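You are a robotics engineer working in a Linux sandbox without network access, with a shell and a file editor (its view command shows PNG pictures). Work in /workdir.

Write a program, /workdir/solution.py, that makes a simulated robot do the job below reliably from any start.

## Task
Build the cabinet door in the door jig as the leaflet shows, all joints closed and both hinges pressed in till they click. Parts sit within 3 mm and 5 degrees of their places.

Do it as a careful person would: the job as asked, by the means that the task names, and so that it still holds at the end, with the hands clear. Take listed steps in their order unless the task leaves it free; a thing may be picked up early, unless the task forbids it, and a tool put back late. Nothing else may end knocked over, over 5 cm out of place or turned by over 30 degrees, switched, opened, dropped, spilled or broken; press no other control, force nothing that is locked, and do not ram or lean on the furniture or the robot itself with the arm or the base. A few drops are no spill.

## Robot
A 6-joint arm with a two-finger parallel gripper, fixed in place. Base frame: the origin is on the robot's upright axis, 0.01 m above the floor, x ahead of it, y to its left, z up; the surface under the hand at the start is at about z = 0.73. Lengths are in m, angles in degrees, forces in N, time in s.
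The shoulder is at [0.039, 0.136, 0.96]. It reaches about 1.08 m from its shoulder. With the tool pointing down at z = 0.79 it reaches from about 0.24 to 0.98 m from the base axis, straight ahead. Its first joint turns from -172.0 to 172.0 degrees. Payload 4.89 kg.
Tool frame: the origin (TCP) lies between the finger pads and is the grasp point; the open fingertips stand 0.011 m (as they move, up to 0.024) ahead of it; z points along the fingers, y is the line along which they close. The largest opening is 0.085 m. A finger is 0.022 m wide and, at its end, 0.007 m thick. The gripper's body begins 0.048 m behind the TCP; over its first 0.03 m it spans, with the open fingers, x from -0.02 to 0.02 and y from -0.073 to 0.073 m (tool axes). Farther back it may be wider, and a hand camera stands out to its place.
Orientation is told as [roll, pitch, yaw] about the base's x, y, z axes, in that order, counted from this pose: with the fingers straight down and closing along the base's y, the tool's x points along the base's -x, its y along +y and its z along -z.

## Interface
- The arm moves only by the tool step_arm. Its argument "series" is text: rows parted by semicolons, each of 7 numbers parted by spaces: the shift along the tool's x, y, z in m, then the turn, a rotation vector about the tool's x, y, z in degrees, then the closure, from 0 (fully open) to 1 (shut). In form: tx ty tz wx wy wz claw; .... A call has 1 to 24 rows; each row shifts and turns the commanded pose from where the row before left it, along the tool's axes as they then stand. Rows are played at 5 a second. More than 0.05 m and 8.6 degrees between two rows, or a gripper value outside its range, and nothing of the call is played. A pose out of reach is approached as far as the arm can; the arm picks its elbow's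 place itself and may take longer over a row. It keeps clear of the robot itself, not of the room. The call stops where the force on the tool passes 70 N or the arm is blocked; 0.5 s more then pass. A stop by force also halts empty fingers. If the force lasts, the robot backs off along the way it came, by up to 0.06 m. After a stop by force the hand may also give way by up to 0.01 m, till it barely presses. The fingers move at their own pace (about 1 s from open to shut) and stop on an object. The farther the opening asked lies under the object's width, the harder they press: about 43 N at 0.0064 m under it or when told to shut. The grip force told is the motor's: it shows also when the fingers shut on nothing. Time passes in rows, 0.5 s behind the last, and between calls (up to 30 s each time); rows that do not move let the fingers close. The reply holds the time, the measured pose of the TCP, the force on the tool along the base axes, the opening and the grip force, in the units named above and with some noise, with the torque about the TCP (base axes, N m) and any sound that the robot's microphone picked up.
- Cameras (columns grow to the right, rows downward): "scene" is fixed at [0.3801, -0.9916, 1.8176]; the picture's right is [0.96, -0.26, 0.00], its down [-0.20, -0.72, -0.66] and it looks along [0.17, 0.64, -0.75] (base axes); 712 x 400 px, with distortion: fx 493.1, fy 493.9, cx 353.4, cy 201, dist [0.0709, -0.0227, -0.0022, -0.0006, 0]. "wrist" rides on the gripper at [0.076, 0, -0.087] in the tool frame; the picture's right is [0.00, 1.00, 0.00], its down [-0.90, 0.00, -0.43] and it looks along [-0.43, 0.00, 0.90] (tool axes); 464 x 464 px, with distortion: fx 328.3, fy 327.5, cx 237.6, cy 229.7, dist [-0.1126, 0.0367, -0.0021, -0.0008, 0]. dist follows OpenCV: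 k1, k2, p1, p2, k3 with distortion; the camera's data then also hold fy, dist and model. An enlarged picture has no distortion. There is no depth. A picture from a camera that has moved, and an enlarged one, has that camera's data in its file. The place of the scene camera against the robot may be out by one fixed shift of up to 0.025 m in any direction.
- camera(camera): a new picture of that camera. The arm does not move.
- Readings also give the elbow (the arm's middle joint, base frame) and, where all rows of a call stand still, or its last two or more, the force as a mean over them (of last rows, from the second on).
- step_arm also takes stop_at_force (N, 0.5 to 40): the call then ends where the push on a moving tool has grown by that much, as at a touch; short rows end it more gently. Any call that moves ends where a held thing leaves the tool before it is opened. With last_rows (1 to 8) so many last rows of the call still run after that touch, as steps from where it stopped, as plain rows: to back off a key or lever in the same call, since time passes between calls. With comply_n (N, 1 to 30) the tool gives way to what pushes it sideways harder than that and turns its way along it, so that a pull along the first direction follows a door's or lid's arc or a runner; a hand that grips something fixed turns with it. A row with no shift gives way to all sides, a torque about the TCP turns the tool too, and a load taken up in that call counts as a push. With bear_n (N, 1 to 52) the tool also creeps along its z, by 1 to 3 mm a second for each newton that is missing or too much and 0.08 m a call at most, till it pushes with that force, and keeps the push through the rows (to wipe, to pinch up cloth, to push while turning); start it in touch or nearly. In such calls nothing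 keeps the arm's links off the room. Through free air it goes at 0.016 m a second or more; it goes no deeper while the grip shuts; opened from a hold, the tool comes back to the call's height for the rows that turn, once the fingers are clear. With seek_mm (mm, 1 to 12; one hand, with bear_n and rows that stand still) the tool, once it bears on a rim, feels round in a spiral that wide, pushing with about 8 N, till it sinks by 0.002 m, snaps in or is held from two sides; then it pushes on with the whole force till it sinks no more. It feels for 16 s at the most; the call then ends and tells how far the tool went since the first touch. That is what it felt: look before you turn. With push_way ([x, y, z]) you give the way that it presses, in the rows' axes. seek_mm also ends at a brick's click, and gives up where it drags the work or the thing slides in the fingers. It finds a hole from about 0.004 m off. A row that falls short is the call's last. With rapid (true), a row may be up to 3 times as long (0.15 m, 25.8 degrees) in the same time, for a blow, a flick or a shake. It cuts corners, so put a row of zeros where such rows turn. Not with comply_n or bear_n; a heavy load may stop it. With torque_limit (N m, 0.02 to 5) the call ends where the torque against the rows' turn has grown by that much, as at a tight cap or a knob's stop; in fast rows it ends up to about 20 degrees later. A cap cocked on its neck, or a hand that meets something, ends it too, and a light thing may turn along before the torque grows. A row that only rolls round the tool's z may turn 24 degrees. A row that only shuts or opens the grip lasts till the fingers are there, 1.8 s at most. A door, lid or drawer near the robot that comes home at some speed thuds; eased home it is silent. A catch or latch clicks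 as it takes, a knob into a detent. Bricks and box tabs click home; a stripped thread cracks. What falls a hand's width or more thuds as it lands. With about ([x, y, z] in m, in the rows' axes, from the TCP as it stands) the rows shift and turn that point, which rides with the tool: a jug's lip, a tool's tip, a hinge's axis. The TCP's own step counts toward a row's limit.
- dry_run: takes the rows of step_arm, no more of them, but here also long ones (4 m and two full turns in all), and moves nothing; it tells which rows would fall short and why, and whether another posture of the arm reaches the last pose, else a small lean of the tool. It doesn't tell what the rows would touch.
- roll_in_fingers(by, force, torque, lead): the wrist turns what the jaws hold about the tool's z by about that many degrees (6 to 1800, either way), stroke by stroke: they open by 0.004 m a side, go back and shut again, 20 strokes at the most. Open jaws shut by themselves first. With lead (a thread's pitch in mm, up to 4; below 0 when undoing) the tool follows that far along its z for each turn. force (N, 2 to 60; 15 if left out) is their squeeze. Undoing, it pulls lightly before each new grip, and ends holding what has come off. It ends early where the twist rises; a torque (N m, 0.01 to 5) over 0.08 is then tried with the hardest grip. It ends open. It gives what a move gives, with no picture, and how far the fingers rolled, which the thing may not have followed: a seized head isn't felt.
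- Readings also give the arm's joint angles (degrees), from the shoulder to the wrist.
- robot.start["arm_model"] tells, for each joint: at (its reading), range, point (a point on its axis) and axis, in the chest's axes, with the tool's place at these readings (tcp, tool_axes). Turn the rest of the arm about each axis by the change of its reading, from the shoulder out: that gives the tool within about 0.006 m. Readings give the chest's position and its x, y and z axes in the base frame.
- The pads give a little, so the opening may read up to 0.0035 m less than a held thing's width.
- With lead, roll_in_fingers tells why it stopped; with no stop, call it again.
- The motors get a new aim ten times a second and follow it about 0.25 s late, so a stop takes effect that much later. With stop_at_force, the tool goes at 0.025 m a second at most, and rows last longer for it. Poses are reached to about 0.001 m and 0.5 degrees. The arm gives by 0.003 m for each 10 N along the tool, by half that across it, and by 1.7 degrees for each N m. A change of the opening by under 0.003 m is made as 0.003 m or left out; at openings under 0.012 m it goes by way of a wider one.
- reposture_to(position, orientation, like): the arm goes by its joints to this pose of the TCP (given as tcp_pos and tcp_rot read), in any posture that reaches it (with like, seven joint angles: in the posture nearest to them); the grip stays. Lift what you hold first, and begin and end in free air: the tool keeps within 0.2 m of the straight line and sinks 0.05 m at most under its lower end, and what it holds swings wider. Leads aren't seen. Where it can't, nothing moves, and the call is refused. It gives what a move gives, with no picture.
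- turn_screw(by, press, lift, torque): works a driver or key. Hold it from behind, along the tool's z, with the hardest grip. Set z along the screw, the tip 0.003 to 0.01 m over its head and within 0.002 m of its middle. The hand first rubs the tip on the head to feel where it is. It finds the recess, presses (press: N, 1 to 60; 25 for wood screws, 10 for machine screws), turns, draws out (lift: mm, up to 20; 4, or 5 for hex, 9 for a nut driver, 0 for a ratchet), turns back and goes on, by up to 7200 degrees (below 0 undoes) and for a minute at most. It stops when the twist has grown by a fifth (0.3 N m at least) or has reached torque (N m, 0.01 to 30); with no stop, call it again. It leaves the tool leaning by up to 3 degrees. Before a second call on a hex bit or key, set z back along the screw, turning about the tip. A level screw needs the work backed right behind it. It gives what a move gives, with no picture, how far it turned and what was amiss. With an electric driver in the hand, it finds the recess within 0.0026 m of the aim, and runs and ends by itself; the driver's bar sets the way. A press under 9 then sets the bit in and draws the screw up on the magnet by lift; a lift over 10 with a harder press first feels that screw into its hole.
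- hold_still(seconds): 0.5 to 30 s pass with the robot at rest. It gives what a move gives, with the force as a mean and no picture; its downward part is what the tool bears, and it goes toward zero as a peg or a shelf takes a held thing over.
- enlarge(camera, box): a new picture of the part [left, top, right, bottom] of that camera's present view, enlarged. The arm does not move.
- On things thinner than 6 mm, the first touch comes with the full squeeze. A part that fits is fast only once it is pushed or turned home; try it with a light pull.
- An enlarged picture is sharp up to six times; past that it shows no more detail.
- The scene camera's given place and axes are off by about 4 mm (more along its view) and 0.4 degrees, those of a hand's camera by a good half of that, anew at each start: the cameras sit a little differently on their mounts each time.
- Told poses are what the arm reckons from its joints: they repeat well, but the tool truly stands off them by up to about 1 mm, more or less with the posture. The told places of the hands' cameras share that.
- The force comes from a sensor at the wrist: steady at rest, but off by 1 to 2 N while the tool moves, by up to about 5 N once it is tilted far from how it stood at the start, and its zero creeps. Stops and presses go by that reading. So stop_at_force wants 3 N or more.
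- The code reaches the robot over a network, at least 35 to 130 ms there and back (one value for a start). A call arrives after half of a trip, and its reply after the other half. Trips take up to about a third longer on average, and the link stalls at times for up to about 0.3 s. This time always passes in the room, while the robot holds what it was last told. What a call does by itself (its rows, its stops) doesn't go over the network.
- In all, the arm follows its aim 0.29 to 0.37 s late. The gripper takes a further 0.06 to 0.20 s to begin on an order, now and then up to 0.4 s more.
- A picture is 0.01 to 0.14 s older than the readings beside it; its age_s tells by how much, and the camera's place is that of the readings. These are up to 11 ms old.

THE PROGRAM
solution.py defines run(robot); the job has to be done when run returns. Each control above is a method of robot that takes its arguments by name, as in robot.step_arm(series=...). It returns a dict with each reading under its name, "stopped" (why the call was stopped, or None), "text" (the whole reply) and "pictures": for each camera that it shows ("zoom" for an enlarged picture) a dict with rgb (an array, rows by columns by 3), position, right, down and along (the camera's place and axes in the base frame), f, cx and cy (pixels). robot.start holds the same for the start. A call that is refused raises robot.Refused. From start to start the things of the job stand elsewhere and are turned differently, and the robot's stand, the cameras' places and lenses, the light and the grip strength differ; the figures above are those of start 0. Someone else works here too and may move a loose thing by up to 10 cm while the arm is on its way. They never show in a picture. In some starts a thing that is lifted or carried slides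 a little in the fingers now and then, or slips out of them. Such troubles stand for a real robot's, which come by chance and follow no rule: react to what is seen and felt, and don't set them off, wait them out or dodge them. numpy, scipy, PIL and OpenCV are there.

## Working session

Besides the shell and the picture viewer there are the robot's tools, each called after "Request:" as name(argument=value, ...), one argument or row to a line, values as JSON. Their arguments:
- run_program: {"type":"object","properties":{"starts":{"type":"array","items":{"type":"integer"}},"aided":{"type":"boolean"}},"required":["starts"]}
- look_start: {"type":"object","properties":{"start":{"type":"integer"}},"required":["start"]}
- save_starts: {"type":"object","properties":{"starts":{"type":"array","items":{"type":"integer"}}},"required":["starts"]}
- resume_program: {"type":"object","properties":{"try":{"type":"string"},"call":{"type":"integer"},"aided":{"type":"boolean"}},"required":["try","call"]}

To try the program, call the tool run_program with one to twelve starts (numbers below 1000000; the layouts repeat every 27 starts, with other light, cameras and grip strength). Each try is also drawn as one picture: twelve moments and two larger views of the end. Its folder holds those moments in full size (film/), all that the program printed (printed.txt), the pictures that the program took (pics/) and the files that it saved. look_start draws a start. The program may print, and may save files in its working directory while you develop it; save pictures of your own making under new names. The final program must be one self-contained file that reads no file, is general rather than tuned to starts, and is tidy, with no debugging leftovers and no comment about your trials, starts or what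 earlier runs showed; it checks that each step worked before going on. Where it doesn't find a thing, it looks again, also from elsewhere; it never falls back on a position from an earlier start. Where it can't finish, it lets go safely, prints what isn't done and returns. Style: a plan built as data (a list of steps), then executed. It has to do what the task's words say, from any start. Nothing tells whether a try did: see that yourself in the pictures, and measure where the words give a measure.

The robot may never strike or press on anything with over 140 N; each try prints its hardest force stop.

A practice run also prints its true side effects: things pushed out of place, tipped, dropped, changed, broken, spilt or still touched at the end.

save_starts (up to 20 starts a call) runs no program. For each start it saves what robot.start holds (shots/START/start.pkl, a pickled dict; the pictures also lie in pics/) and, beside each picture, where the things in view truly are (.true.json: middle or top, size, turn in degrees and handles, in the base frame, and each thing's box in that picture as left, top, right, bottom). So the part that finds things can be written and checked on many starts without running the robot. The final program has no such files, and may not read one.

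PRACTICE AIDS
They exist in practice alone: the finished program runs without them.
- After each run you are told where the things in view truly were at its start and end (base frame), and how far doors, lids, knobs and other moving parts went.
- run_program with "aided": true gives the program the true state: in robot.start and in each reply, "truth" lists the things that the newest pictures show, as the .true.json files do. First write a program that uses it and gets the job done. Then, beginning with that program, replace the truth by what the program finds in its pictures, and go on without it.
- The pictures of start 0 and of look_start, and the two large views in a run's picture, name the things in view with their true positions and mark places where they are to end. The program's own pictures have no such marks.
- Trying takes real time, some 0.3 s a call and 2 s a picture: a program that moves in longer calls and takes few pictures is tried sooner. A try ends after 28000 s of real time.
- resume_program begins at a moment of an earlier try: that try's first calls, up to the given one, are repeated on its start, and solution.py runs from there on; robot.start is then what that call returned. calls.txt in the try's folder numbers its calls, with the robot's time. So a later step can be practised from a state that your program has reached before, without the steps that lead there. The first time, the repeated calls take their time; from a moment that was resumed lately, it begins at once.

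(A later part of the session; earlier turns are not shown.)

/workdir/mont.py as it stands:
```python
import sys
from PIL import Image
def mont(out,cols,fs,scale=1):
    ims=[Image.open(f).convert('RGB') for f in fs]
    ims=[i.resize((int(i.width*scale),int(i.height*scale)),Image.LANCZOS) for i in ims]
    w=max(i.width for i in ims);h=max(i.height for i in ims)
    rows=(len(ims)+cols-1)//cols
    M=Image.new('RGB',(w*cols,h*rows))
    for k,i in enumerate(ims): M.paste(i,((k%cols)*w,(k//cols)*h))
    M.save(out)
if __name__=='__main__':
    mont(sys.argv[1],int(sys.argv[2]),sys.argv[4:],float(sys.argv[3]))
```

```bash
cd /workdir && cat src/h_bench.py && cat t/s2.py && cat t/lib.py
```

```text
# ---------------------------------------------------------------- the bench

COARSE = (8, 7, 6, 5, 4, 3, 2.5, 2, 1.5)
FINE = (3, 2.5, 2, 1.5, 1, 0.8, 0.6, 0.5)
FIXED = spread(1e-4, 1e-5)
STANDING = spread((10, 10, 0.4), (0.1, 0.1, 6))
PARTS = PLAIN_STILE, HINGE_STILE, END_RAIL, CENTER_RAIL, SLAT, HINGE
FURNITURE = JIG, RAIL_BLOCK, SLAT_BLOCK, SLAT_ROW
SIDE_STAND = -1
BENCH_AREA = (0.33, -0.9), (1.25, 0.72)
WORK_SPACE = block(300, 1150, 2)
# Where the hand camera looks to cover the bench: x, y, and the tool's yaw and pitch.
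SWEEP = ([(0.62, y, 0, 8) for y in (0.34, 0.08, -0.18, -0.44)]
         + [(0.83, y, 0, -6) for y in (-0.44, -0.18, 0.08, 0.34)]
         + [(0.7, y, 75, -4) for y in (0.38, 0.16, -0.06, -0.3)]
         + [(0.72, y, -85, -4) for y in (-0.5, -0.26, -0.02, 0.22)]
         + [(0.72, y, -160, -4) for y in (0.1, -0.14)])
# Each search: the shapes, how many guesses to try, the kinds of posture and perhaps a range of yaws.
FIRST_SEARCHES = [*[([shape], 5, [usual_poses]) for shape in (HINGE_STILE, PLAIN_STILE, JIG, RAIL_BLOCK)],
                  ([LEAFLET], 16, [usual_poses], (-135, -45)),
                  ([HINGE_STILE, PLAIN_STILE], 10, [lying_poses]),
                  ([END_RAIL, CENTER_RAIL], 10, [lying_poses]),
                  ([HINGE], 20, [lying_poses])]
SEARCHES_AFTER_A_FALL = [([shape], 16, [resting_poses, lying_poses, fallen_poses]) for shape in PARTS]


def bench_colour(views):
    return np.median(np.vstack([view.rgb[view.clear][::7] for view in views]), axis=0)


def believable(shape):
    """The likeness from which a thing counts as seen."""
    return {HINGE: 0.42, SLAT: 0.42, SLAT_ROW: 0.35, JIG: 0.3, LEAFLET: 0.15}.get(shape, 0.5)


def gazing(point, distance, yaw, pitch):
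    """The tool pose that has the point amid the part of the picture that the fingers leave free."""
    camera = tool_down(yaw, pitch) @ CAMERA
    ray = unit(camera[:3, 2] - 0.2 * camera[:3, 1])
    return pose(camera[:3, :3], point - distance * ray) @ inv(CAMERA)


class Bench:
    """What stands where, and the looking and travelling that keep this knowledge fresh."""

    def __init__(self, robot):
        self.robot, self.arm, self.eye = robot, Arm(robot), Eye()
        self.things, self.refuted, self.false_leads, self.level = [], [], 0, 0.8
        self.side_camera = camera_pose(robot.start["pictures"]["scene"])
        self.tint = self.side_tint = self.jig = self.area = self.grip = self.last_seen = None
        self.stands = itertools.count()

    def all(self, *shapes):
        return [thing for thing in self.things if thing.shape in shapes]

    def loose(self, *shapes):
        return [thing for thing in self.all(*shapes) if thing.seat is None]

    def others(self, thing):
        return [other for other in self.things if other is not thing]

    @property
    def held(self):
        return next((thing for thing in self.things if thing.held), None)

    def room(self, without=(), extra=()):
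        things = [thing for thing in self.things if not thing.held and thing not in without]
        return Room(self.arm.kinematics, self.level, things + list(extra))

    def overhang(self, points):
        """How far these points stand out of the area that is known to be bench."""
        return (points[:, :2] @ self.area[:, :2].T + self.area[:, 2]).max()

    def check_hold(self):
        if "left the tool" in self.arm.reading["text"]:
            self.arm.wait(4)
        if self.held and self.arm.gap < self.grip.width * 0.6 - 1.5 * MM:
            self.lose(self.held, "slipped out of the fingers")

    def risk(self, poses):
        """Grows with the chance that the held part, falling on this way, would end off the bench or behind the jig."""
        track = np.array([apply(T, self.held.middle) for T in poses])
        bounce = 0.015 + 0.4 * np.abs(track[:, 2] - self.level)
        edge = np.array([self.overhang(point[None]) for point in track]) - 0.06
        along, behind, _ = apply(inv(self.jig.pose), track).T
        over_jig = ramp(behind / bounce, -1, 1) * ramp(np.abs(along), 0.4, 0.2)
        return np.sum(bounce + np.exp(edge / bounce) + 0.4 * over_jig)

    def travel(self, goal):
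        """Go to a tool pose by a free way: a short one, or with a part in the hand one of little risk."""
        arm, thing = self.arm, self.held
        load, cost, count = (boxes_of(thing), self.risk, 10) if thing else (None, len, 1)
        ways = self.room().routes(arm.aim, goal, arm.gap, load, cost, count)
        if not ways:
            raise Setback("there is no free way for the arm")
        way = ways[0]
        if thing:
            way = min(ways, key=self.risk)
            way = [between(arm.aim, way[0], 0.35), *way[:-1], between([arm.aim, *way][-2], goal, 0.65), goal]
        arrived = arm.play(way, rest=2)
        self.check_hold()
        if not arrived:
            raise Setback(f"the arm was stopped on its way ({arm.reading['stopped']})")

    def stand_clear(self):
        self.travel(moved(tool_down(), (0.42, 0.15, 1.15)))

    # ---- pictures

    def frame(self, name, camera, points, border):
        """The box of a camera's picture that holds these points, with a border of some pixels."""
        lens = self.robot.start["pictures"][name]
        size = np.array(lens["rgb"].shape[1::-1])
        local = apply(inv(camera), points)
        flat = np.clip(local[:, :2] / np.maximum(local[:, 2:], 0.02), -0.56 * size / lens["f"], 0.56 * size / lens["f"])
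        square = (flat ** 2).sum(1, keepdims=True)
        stretch = 1 + lens["dist"][0] * square + lens["dist"][1] * square ** 2
        pixels = lens["f"] * flat * stretch + (lens["cx"], lens["cy"])
        half = size * np.clip(((np.ptp(pixels, axis=0) / 2 + border) / size).max(), 1 / 12, 1 / 2)
        middle = np.clip((pixels.min(0) + pixels.max(0)) / 2, half, size - half)
        return [int(v) for v in (*(middle - half), *(middle + half))]

    def snap(self, *subjects):
        """Views of the hand camera: the whole picture, and one enlarged on each set of points that it shows."""
        def view_of(box):
            view = HandView(self.robot.enlarge(camera="wrist", box=box)["pictures"]["zoom"], stand, self.arm.gap)
            if self.tint is not None:
                view.develop(self.tint)
            return view

        stand, side = next(self.stands), len(self.robot.start["pictures"]["wrist"]["rgb"])
        whole = view_of([0, 0, side, side])
        camera = self.eye.camera(whole)
        frames = [self.frame("wrist", camera, points, 14) for points in subjects
                  if np.abs(whole.project(apply(inv(camera), points.mean(0))) - whole.centre).max() < side / 2]
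        return [whole] + [view_of(box) for box in frames if box[2] - box[0] < 0.82 * side]

    def side_view(self, points):
        """A view of the fixed camera, enlarged on these points."""
        arm, box = self.arm, self.frame("scene", self.side_camera, points, 14)
        view = SideView(self.robot.enlarge(camera="scene", box=box)["pictures"]["zoom"], SIDE_STAND, arm.gap,
                        self.side_camera, arm.at, arm.kinematics.balls(arm.angles))
        if self.side_tint is None:
            self.side_tint = bench_colour([view])
        view.develop(self.side_tint)
        return view

    def sweep(self, turned=0):
        """Views of the whole bench from high above."""
        self.arm.opening = OPEN
        views = []
        for x, y, yaw, pitch in SWEEP:
            tool = gazing((x, y, 0.74), 0.43, yaw + turned, pitch)
            if self.room().clearance(tool, OPEN) > 0.01:
                self.travel(tool)
                views += self.snap()
        return views

    def stands_for(self, thing, count, distance, sides=()):
        """Tool poses that show the thing from well apart, if possible also from the given sides."""
        room, options = self.room(), []
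        marks = apply(thing.pose, evenly(thing.shape.skin, 30))
        others = [(inv(other.pose), other) for other in self.things
                  if other is not thing and np.linalg.norm(other.middle - thing.middle) < other.shape.radius + distance]
        for yaw, pitch in itertools.product(range(-150, 151, 30), (22, 5, -15, -32)[:3 + bool(len(sides))]):
            for reach in (distance, distance + 0.08, distance + 0.16):
                tool = gazing(thing.middle, reach, yaw, pitch)
                eye = (tool @ CAMERA)[:3, 3]
                ray = unit(thing.middle - eye)
                if room.clearance(tool, OPEN) > 0.02:
                    hidden = np.zeros(len(marks), bool)
                    for back, other in others:
                        hidden |= other.shape.hides(apply(back, eye), apply(back, marks))
                    drawback = 2 * hidden.mean() + 2 * (reach - distance)
                    options.append((tool, ray, drawback, self.arm.kinematics.angles(tool)))
                    break
        chosen, rays, q = [], [], self.arm.angles
        for side in [*sides, *[np.zeros(3)] * count][:min(count, len(options))]:
            def cost(option):
                parted = min([np.linalg.norm(option[1] - ray) for ray in rays], default=0)
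                return option[2] + 2 * option[1] @ side - 2 * min(parted, 0.75) + np.abs(option[3] - q).max() / 250
            tool, ray, _, q = options.pop(min(range(len(options)), key=lambda i: cost(options[i])))
            chosen.append(tool)
            rays.append(ray)
        return chosen

    def look_at(self, thing, count=2, distance=0.25, sides=(), enlarged=True):
        stands, views = self.stands_for(thing, count, distance, sides), []
        while stands:
            turns = [np.abs(self.arm.kinematics.angles(tool) - self.arm.angles).max() for tool in stands]
            self.travel(stands.pop(int(np.argmin(turns))))
            if self.arm.gap < OPEN - 2 * MM:
                self.arm.set_opening(OPEN)
            views += self.snap(*[thing.corners] * enlarged)
        return views

    # ---- finding

    def showing(self, thing, views, scene, least=0.15, most=8):
        """Those views that show the thing best, and at least this share of it."""
        def shown(view):
            share = self.eye.unhidden(view, thing, marks, scene).mean()
            return (share > least) * share / np.linalg.norm(self.eye.camera(view)[:3, 3] - thing.middle)

        marks = evenly(thing.shape.skin, 40)
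        shares = [shown(view) for view in views]
        return [views[i] for i in np.argsort(shares)[::-1][:most] if shares[i] > 0]

    def sunk(self, thing, instead):
        """How deep the thing would lie in others or in the bench; an end that juts out over its edge may dip."""
        room, lowest = self.room(without=[instead, *self.all(LEAFLET)]), thing.corners[[thing.corners[:, 2].argmin()]]
        depth = -box_gap(boxes_of(thing), room.all)
        if self.area is not None and self.overhang(lowest) > 0:
            return max(min(depth, 0), -box_gap(boxes_of(thing), room.things))
        return depth

    def fitted(self, shape, place, views, reaches=COARSE, instead=None, leeway=spread(10, 6)):
        """A thing fitted from this pose, and its likeness.

        That is nil inside another thing. It counts less in mid-air, and for a hinge stile that hides its cups.
        """
        thing, scene = Thing(shape, place), self.others(instead)
        views, wanted = self.showing(thing, views, scene), min(3, len(views))
        self.eye.fit([thing], views, scene, reaches, {thing: STANDING if shape in FURNITURE else leeway})
        sunk = self.sunk(thing, instead)
        doubled = any(other.shape is shape and mismatch(shape, other.pose, thing.pose) < 5 * MM for other in scene)
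        if doubled or sunk > overlap_allowed(shape):
            return thing, 0.0
        afloat = sunk < -4 * MM and shape in PARTS
        blank = shape is HINGE_STILE and thing.pose[2, 1] > 0.5
        credit = min(1, len(views) / wanted) * 0.75 ** afloat * 0.8 ** blank
        return thing, self.eye.likeness(thing, views, scene) * credit

    def likeliest(self, evidence, views, shapes, count, postures, yaws=(0, 360)):
        """The thing of these shapes that the views bear out best, or None. Poses once refuted count less."""
        def merit(pair):
            thing, likeness = pair
            return likeness * 0.8 ** sum(shape is thing.shape and mismatch(shape, place, thing.pose) < 8 * MM
                                         for shape, place in self.refuted)

        tried = [self.fitted(shape, T, views) for shape in shapes if shape in self.missing()
                 for poses_of in postures for T in evidence.guesses(shape, count, poses_of(shape), yaws)]
        best = max(tried, key=merit, default=None)
        return best[0] if best and merit(best) > believable(best[0].shape) else None

    def evidence(self, views, patch):
        evidence = Evidence(self.eye, views, *patch, self.level)
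        for thing in self.things:
            if thing.seat is None or thing.shape is PLAIN_STILE:
                evidence.erase(thing)
        return evidence

    def find_level(self, views):
        """The bench's height and, roughly, the camera's seat, from the hinge stile that lies flat on the bench."""
        postures = [shift(z=lift) @ resting_poses(HINGE_STILE)[0] for lift in np.arange(0, 0.07, Evidence.LAYER)]
        tried = []
        for place in Evidence(self.eye, views, *BENCH_AREA, 0.705, 17).guesses(HINGE_STILE, 4, postures):
            for end_for_end in (0, 180):
                eye, stile = Eye(), Thing(HINGE_STILE, place @ turn(Y, end_for_end))
                eye.fit([stile], views, [], (12, 12, 10) + COARSE, {stile: spread(10, (0.3, 6, 0.3))}, learn_mount=True)
                tried.append((eye.likeness(stile, views, []), eye, stile))
        likeness, eye, stile = max(tried, key=lambda item: item[0], default=(0, None, None))
        if likeness < believable(HINGE_STILE):
            raise Setback("the bench was not found")
        self.eye, self.level = eye, stile.middle[2] - 9.5 * MM

    def missing(self):
        shapes = [shape for shape, count in KIT.items() if len(self.all(shape)) < count]
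        return shapes + [SLAT_ROW] * (SLAT_BLOCK in shapes)

    def add_rack(self, row, views):
        """Add the slat block and its slats. The row found may be out by a slot: its end slats tell."""
        def ends_seen(place):
            return min(self.fitted(SLAT, place @ RACK_SLOTS[i], views, COARSE[3:])[1] for i in (0, -1))

        place = max((row.pose @ shift(y=slots * 36 * MM) for slots in (0, 1, -1)), key=ends_seen)
        self.things += [Thing(SLAT_BLOCK, place)] + [Thing(SLAT, place @ slot) for slot in RACK_SLOTS]

    def find_missing(self, views, patch=BENCH_AREA):
        """Add what the views show of the things not found yet. Returns the names of needed ones still missing."""
        evidence = self.evidence(views, patch)
        if row := self.likeliest(evidence, views, [SLAT_ROW], 8, [resting_poses]):
            self.add_rack(row, views)
        for search in SEARCHES_AFTER_A_FALL if self.jig else FIRST_SEARCHES + SEARCHES_AFTER_A_FALL:
            while thing := self.likeliest(evidence, views, *search):
                self.things.append(thing)
                evidence.erase(thing)
        return [shape.name for shape in self.missing() if shape not in (LEAFLET, RAIL_BLOCK, SLAT_ROW)]

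    def forget_moved(self, views):
        """Forget the loose things that the views ought to show and do not."""
        for thing in self.loose(*PARTS, RAIL_BLOCK):
            if len(self.showing(thing, views, self.others(thing), least=0.6)) > 1:
                if self.fitted(thing.shape, thing.pose, views, FINE, instead=thing)[1] < 0.5 * believable(thing.shape):
                    self.things.remove(thing)

    def lose(self, thing, why):
        """Strike a part off, to be looked for again about where it was."""
        self.things.remove(thing)
        self.last_seen = apply(thing.place(self.arm.at), thing.shape.middle)
        raise Setback(f"the {thing.shape.name} {why}")

    def find_again(self):
        """Look for lost parts: round where one was last seen, unless that keeps misleading, then all over."""
        spot = Thing(HINGE, shift(*self.last_seen[:2], self.level + 0.02))
        near = spot.middle[:2] - 0.2, spot.middle[:2] + 0.2
        looks = [lambda: self.look_at(spot, 5, 0.36, enlarged=False), self.sweep, lambda: self.sweep(turned=35)]
        for look in looks[max(0, self.false_leads - 1) % len(looks):]:
            views = look()
            self.find_missing(views)
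            self.forget_moved(views)
            missing = self.find_missing(views) and self.find_missing(views, near)
            if not missing:
                self.last_seen = None
                return
        raise GiveUp("not found again: " + ", ".join(missing))

    def orient_jig(self, views):
        """Turn the jig's frame so that its label, which marks the hinge side, lies toward -Y."""
        strip = np.array([(x, y, 0) for x in range(-62, 63, 4) for y in (-40, -28)]) * MM

        def whiteness(T):
            shares = [np.zeros(5)]
            for view in views:
                pixels = view.project(apply(inv(self.eye.camera(view)) @ T, strip))
                shares.append(sample(view.colours, pixels[None])[0, view.shows(pixels), GREY])
            return np.concatenate(shares).mean()

        self.jig.pose = max((self.jig.pose, self.jig.pose @ turn(Z, 180)), key=whiteness)

    def calibrate(self, views):
        """Learn the camera's seat and the bench's height from the large things, seen from all round."""
        large = self.all(JIG, PLAIN_STILE, HINGE_STILE, RAIL_BLOCK, END_RAIL, CENTER_RAIL)
        self.eye.fit(large, views, self.things, FINE, learn_mount=True)
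        feet = [2 * thing.middle[2] - np.sort(thing.corners[:, 2])[-4:].mean()
                for thing in self.all(PLAIN_STILE, HINGE_STILE, RAIL_BLOCK)]
        self.level = float(np.median(feet))
        self.jig.pose = shift(*self.jig.pose[:2, 3], self.level + 12 * MM) @ turn(Z, heading(self.jig.pose[:3, 0]))
        self.eye.fit([self.jig], views, self.things, FINE, {self.jig: spread((2, 2, 0.05), (0.01, 0.01, 1))})
        slats = self.all(SLAT)
        self.eye.fit(slats, views, self.things, COARSE[3:], {slat: spread((4, 1, 1), 0.3) for slat in slats})

    def calibrate_side(self):
        """Learn where the fixed camera truly stands, from the things that the hand camera has found."""
        marks = self.all(JIG, PLAIN_STILE, HINGE_STILE, RAIL_BLOCK, END_RAIL, CENTER_RAIL) + self.all(SLAT)[::3]
        fixed = dict.fromkeys(marks, FIXED)

        def tried(camera, views, reaches):
            for view in views:
                view.told = camera
            camera = camera @ self.eye.fit(marks, views, self.things, reaches, fixed, sway=spread(12, 0.4))[SIDE_STAND]
            for view in views:
                view.told = camera
            return np.mean([self.eye.support(mark, views, self.things) for mark in marks]), camera

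        def searched(views, step, count, reaches):
            offsets = itertools.product(step * (np.arange(count) - count // 2), repeat=2)
            results = [tried(self.side_camera @ shift(x, y), views, reaches) for x, y in offsets]
            return max(results, key=lambda pair: pair[0])[1]

        subjects = [JIG, HINGE_STILE], [JIG], [HINGE_STILE, PLAIN_STILE], [SLAT], [RAIL_BLOCK, CENTER_RAIL]
        wide, *close = [self.side_view(np.vstack([thing.corners for thing in self.all(*shapes)]))
                        for shapes in subjects]
        self.side_camera = searched([wide], 15 * MM, 5, (12, 10, 8, 6, 4, 3))
        self.side_camera = searched(close, 6 * MM, 5, COARSE[1:7])
        self.side_camera = searched(close, 0, 1, FINE)

    def identify(self, views):
        self.tint = bench_colour(views)
        for view in views:
            view.develop(self.tint)
        self.find_level(views)
        return self.find_missing(views)

    def survey(self):
        """Find the jig and every part."""
        self.things, self.level = [], 0.8
        views = self.sweep()
        if self.identify(views):
            views += self.sweep(turned=35)
            if missing := self.find_missing(views):
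                raise Setback("not found: " + ", ".join(missing))
        self.jig, = self.all(JIG)
        self.jig.seat = SEATS["jig"]
        along = self.jig.pose[:3, 0]
        ends = [apply(self.jig.pose, block((end * 70, end * 220), (-110, 45), (0, 30)).corners) for end in (1, -1)]
        stands = self.stands_for(self.jig, 3, 0.34, (along, -along))
        for tool in sorted(stands, key=lambda T: -self.arm.kinematics.angles(T)[5]):
            self.travel(tool)
            views += self.snap(*ends)
        self.orient_jig(views)
        self.calibrate(views)
        self.stand_clear()
        self.calibrate_side()
        corners = np.vstack([thing.corners for thing in self.things] + [self.jig.middle + WORK_SPACE.corners])
        self.area = ConvexHull(corners[corners[:, 2] < self.level + 0.03, :2]).equations


exec(open('/workdir/t/lib.py').read())
for run in sys.argv[1:]:
    b,V,d=load(f'runs/{run}/survey.pkl'); V=[v for v in V if isinstance(v,HandView) and v.f<400][:18]; t0=time.time()
    print(run,len(V),b.identify(V),'%.0fs'%(time.time()-t0),[(t.shape.name[:6],round(err(t))) for t in b.things if err(t)>4],flush=True)
import pickle,glob,sys,time,os
os.chdir('/workdir')
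exec(compile(''.join(open(f).read() for f in sorted(glob.glob('src/*.py'))),'solution.py','exec'))
exec(open('dev_tools.py').read().replace("open('log.txt','w',buffering=1)","sys.stdout"))
np.set_printoptions(precision=3,suppress=True,linewidth=170)
class R: pass
def mkview(v,tint=None):
    T=v['told']; pic=dict(rgb=v['rgb'],f=v['f'],cx=v['centre'][0]+.5,cy=v['centre'][1]+.5,right=T[:3,0],down=T[:3,1],along=T[:3,2],position=T[:3,3])
    w=SideView(pic,v['stand'],v['gap'],T,v['tool'],v['balls']) if 'balls' in v else HandView(pic,v['stand'],v['gap']); w.call=v['call']
    if tint is not None: w.develop(tint)
    return w
def load(path):
    d=pickle.load(open(path,'rb')); r=R(); r.start=d['start']
    V=[mkview(v) for v in d['views']]
    b=Bench(r); b.tint=np.median(np.vstack([v.rgb[v.clear][::7] for v in V[4:8]]),0)
    for v in V: v.develop(b.tint)
    _TRUTH.clear()
    _TRUTH.update(d['truth'] if 'truth' in d else {(t['name'],tuple(t['centre'])):t for v in d['views'] for t in v['truth']})
    _TRUTH.update({(t['name'],tuple(t['centre'])):t for t in d['start'].get('truth',[])})
    return b,V,d
def err(t):
    n={'slat':'door slat','leaflet':'door leaflet','row of slats':'slat block'}.get(t.shape.name,t.shape.name); c=[x for x in _TRUTH.values() if x['name']==n]
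    return min([np.linalg.norm(t.middle-x['centre']) for x in c],default=0)*1e3
def sheet(ims,cols,out='t/a.png'):
    w,h=ims[0].size; S=Image.new('RGB',(w*cols,h*((len(ims)+cols-1)//cols)))
    for i,m in enumerate(ims): S.paste(m,(i%cols*w,i//cols*h))
    S.save(out)
import json
def picview(run,n,gap,tint,stand=0):
    calls=[int(l.split()[0]) for l in open(f'runs/{run}/calls.txt') if 'enlarge' in l]
    fs=sorted(glob.glob(f'runs/{run}/pics/*_zoom.png'),key=lambda f:int(os.path.basename(f).split('_')[0]))
    f=dict(zip(calls[::-1],fs[::-1]))[n]
    j=json.load(open(f[:-3]+'json')); j['rgb']=np.array(Image.open(f).convert('RGB'))
    v=HandView(j,stand,gap); v.develop(tint); v.call=n; return v
def offline(path):
    st=pickle.load(open('runs/'+path,'rb')); st=st.get('state',st); r=R()
    r.start=dict(pickle.load(open('shots/0/start.pkl','rb')),arm_model=st['model']); b=Builder(r); restore(b,st); return b
Eye.fit=_fit

import re
def unfmt(s):
    a,b=re.findall(r'\[([^\]]*)\]',s)[:2]
    return pose(Rotation.from_rotvec(eval(b),degrees=True).as_matrix(),np.array(eval(a))/1e3)
def ck_before(run,n): return run+'/ck%d.pkl'%max(c for c in [int(re.findall(r'ck(\d+)',f)[0]) for f in glob.glob(f'runs/{run}/ck*.pkl')] if c<=n)
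def looks_before(run,n,stands,tint,gap=0.0851):
    L=[(int(l.split()[0]),'enlarge' in l) for l in open(f'runs/{run}/calls.txt') if l[0].isdigit()]; L=[x for x in L if x[0]<=n]; out=[]; k=0; prev=False
    for c,e in L[::-1]:
        if e and not prev: k+=1
        if k>stands: break
        if e: out.append(picview(run,c,gap,tint,k))
        prev=e
    return out[::-1]
def picfile(run,n):
    calls=[int(l.split()[0]) for l in open(f'runs/{run}/calls.txt') if 'enlarge' in l]
    fs=sorted(glob.glob(f'runs/{run}/pics/*_zoom.png'),key=lambda f:int(os.path.basename(f).split('_')[0]))
    f=dict(zip(calls[::-1],fs[::-1]))[n]
    j=json.load(open(f[:-3]+'json')); j['rgb']=np.array(Image.open(f).convert('RGB')); return j
def door_views_before(run,n,b,gap=0.0851):
    L=[(int(l.split()[0]),'enlarge' in l) for l in open(f'runs/{run}/calls.txt') if l[0].isdigit()]; L=[x for x in L if x[0]<=n]
    while not L[-1][1]: L.pop()
    cs=[]
    while L[-1][1]: cs.insert(0,L.pop()[0])
    V=[]
    for c in cs:
        j=picfile(run,c)
        if j['rgb'].shape[0]==j['rgb'].shape[1]: v=HandView(j,0,gap); v.develop(b.tint)
        else:
            tool=V[0].tool; q=b.arm.kinematics.angles(tool,20); v=SideView(j,SIDE_STAND,gap,b.side_camera,tool,b.arm.kinematics.balls(q)); v.develop(b.side_tint)
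        v.call=c; V.append(v)
    return V
def inspections(run):
    "(call, seat name, outcome) of the first inspection in each step"
    out=[]; step=None
    for l in open(f'runs/{run}/log.txt'):
        m=re.match(r'\[(\d+) \d+s\] +(.*)',l)
        if not m: continue
        n,t=int(m[1]),m[2]
        if t.startswith('STEP fit the'): step=re.match(r'STEP fit the (.*) t=',t)[1]
        elif step and (t.startswith('inspect') or 'set in anew' in t or 'is not in its seat' in t): out.append((n,step,t[-40:].strip()))
    return out
def mk(a):
    st=pickle.load(open(f't/state{a}.pkl','rb')); r=R(); r.start=dict(pickle.load(open('shots/0/start.pkl','rb')),arm_model=st['model']); b=Builder(r); restore(b,st); return b
def build_to(b,n):
    for name in list(SEATS)[1:n+1]:
        s=SEATS[name]; t=max(b.loose(s.shape),key=lambda t:np.linalg.norm(t.middle[:2])); t.seat=s; t.pose=b.jig.pose@s.pose
```

```bash
cd /workdir && cat pc.py && python3 pc.py 045_start20 4 0.5 2 5 7 10 12 15 17 20 22 25 27 30; ls runs/045_start20/pics | grep png | tr '\n' ' ' | sed 's/_zoom.png//g'
```

```text
# pc.py RUN cols scale call call ... -> t/a.png montage of the pictures taken by these calls
import sys,glob,subprocess,re
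run=sys.argv[1]
calls=[int(l.split()[0]) for l in open(f'runs/{run}/calls.txt') if 'enlarge' in l]
pics=sorted(glob.glob(f'runs/{run}/pics/*_zoom.png'),key=lambda p:int(re.findall(r'(\d+)_zoom',p)[0]))
m=dict(zip(calls[len(calls)-len(pics):],pics)); want=[]
for a in sys.argv[4:]:
    r=[int(x) for x in a.split('-')]; want+=[c for c in range(r[0],r[-1]+1) if c in m]
print(want,len(calls),len(pics)); subprocess.run(['python3','mont.py','t/a.png',sys.argv[2],sys.argv[3]]+[m[c] for c in want])
[2, 10, 12, 20, 22, 27] 111 111
000_scene.png 000_wrist.png 002 005 007 010 012 015 017 020 022 025 027 030 034 036 039 041 044 046 050 053 055 058 060 063 065 068 070 072 075 079 081 083 086 088 090 094 096 099 101 103 105 108 110 112 114 117 119 122 125 127 129 131 134 137 138 139 141 142 143 146 147 148 151 152 153 154 155 158 159 161 162 165 167 170 172 174 177 179 181 183 185 187 189 192 194 196 198 200 203 206 208 210 212 214 218 220 222 224 226 228 230 233 235 237 239 242 244 246 248 251 253 
```

```bash
cd /workdir && P=runs/045_start20/pics && python3 mont.py t/a.png 3 0.8 $P/{137,138,139,141,142,143,146,147,148}_zoom.png; sed -n 1,140p runs/045_start20/calls.txt | cut -c1-60 | awk 'NR>68' | head -70
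```

```text
69 147.8 s enlarge
70 151.5 s step_arm
71 151.5 s enlarge
72 154.4 s step_arm
73 154.5 s enlarge
74 185.9 s step_arm
75 191.0 s step_arm
76 191.1 s enlarge
77 194.2 s step_arm
78 194.2 s enlarge
79 197.4 s step_arm
80 197.4 s enlarge
81 200.3 s step_arm
82 200.4 s enlarge
83 202.6 s step_arm
84 202.7 s enlarge
85 205.5 s step_arm
86 205.6 s enlarge
87 208.7 s step_arm
88 208.8 s enlarge
89 211.7 s step_arm
90 211.7 s enlarge
91 215.4 s step_arm
92 215.5 s enlarge
93 218.4 s step_arm
94 218.4 s enlarge
95 221.4 s step_arm
96 221.4 s enlarge
97 224.4 s step_arm
98 224.4 s enlarge
99 230.3 s step_arm
100 232.1 s step_arm
101 232.2 s enlarge
102 235.0 s step_arm
103 235.1 s enlarge
104 238.0 s step_arm
105 238.1 s enlarge
106 241.0 s step_arm
107 241.1 s enlarge
108 245.2 s step_arm
109 245.3 s enlarge
110 248.1 s step_arm
111 248.2 s enlarge
112 280.0 s step_arm
113 280.0 s enlarge
114 280.1 s enlarge
115 280.2 s enlarge
116 284.4 s step_arm
117 284.5 s enlarge
118 284.6 s enlarge
119 284.7 s enlarge
120 290.6 s step_arm
121 292.2 s step_arm
122 292.3 s enlarge
123 292.4 s enlarge
124 292.5 s enlarge
125 298.8 s step_arm
126 298.9 s enlarge
127 298.9 s enlarge
128 299.1 s enlarge
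129 299.2 s enlarge
130 299.3 s enlarge
131 315.2 s step_arm
132 315.3 s enlarge
133 315.4 s enlarge
134 320.4 s step_arm
135 320.5 s enlarge
136 320.6 s enlarge
137 322.1 s step_arm
138 324.3 s step_arm
```

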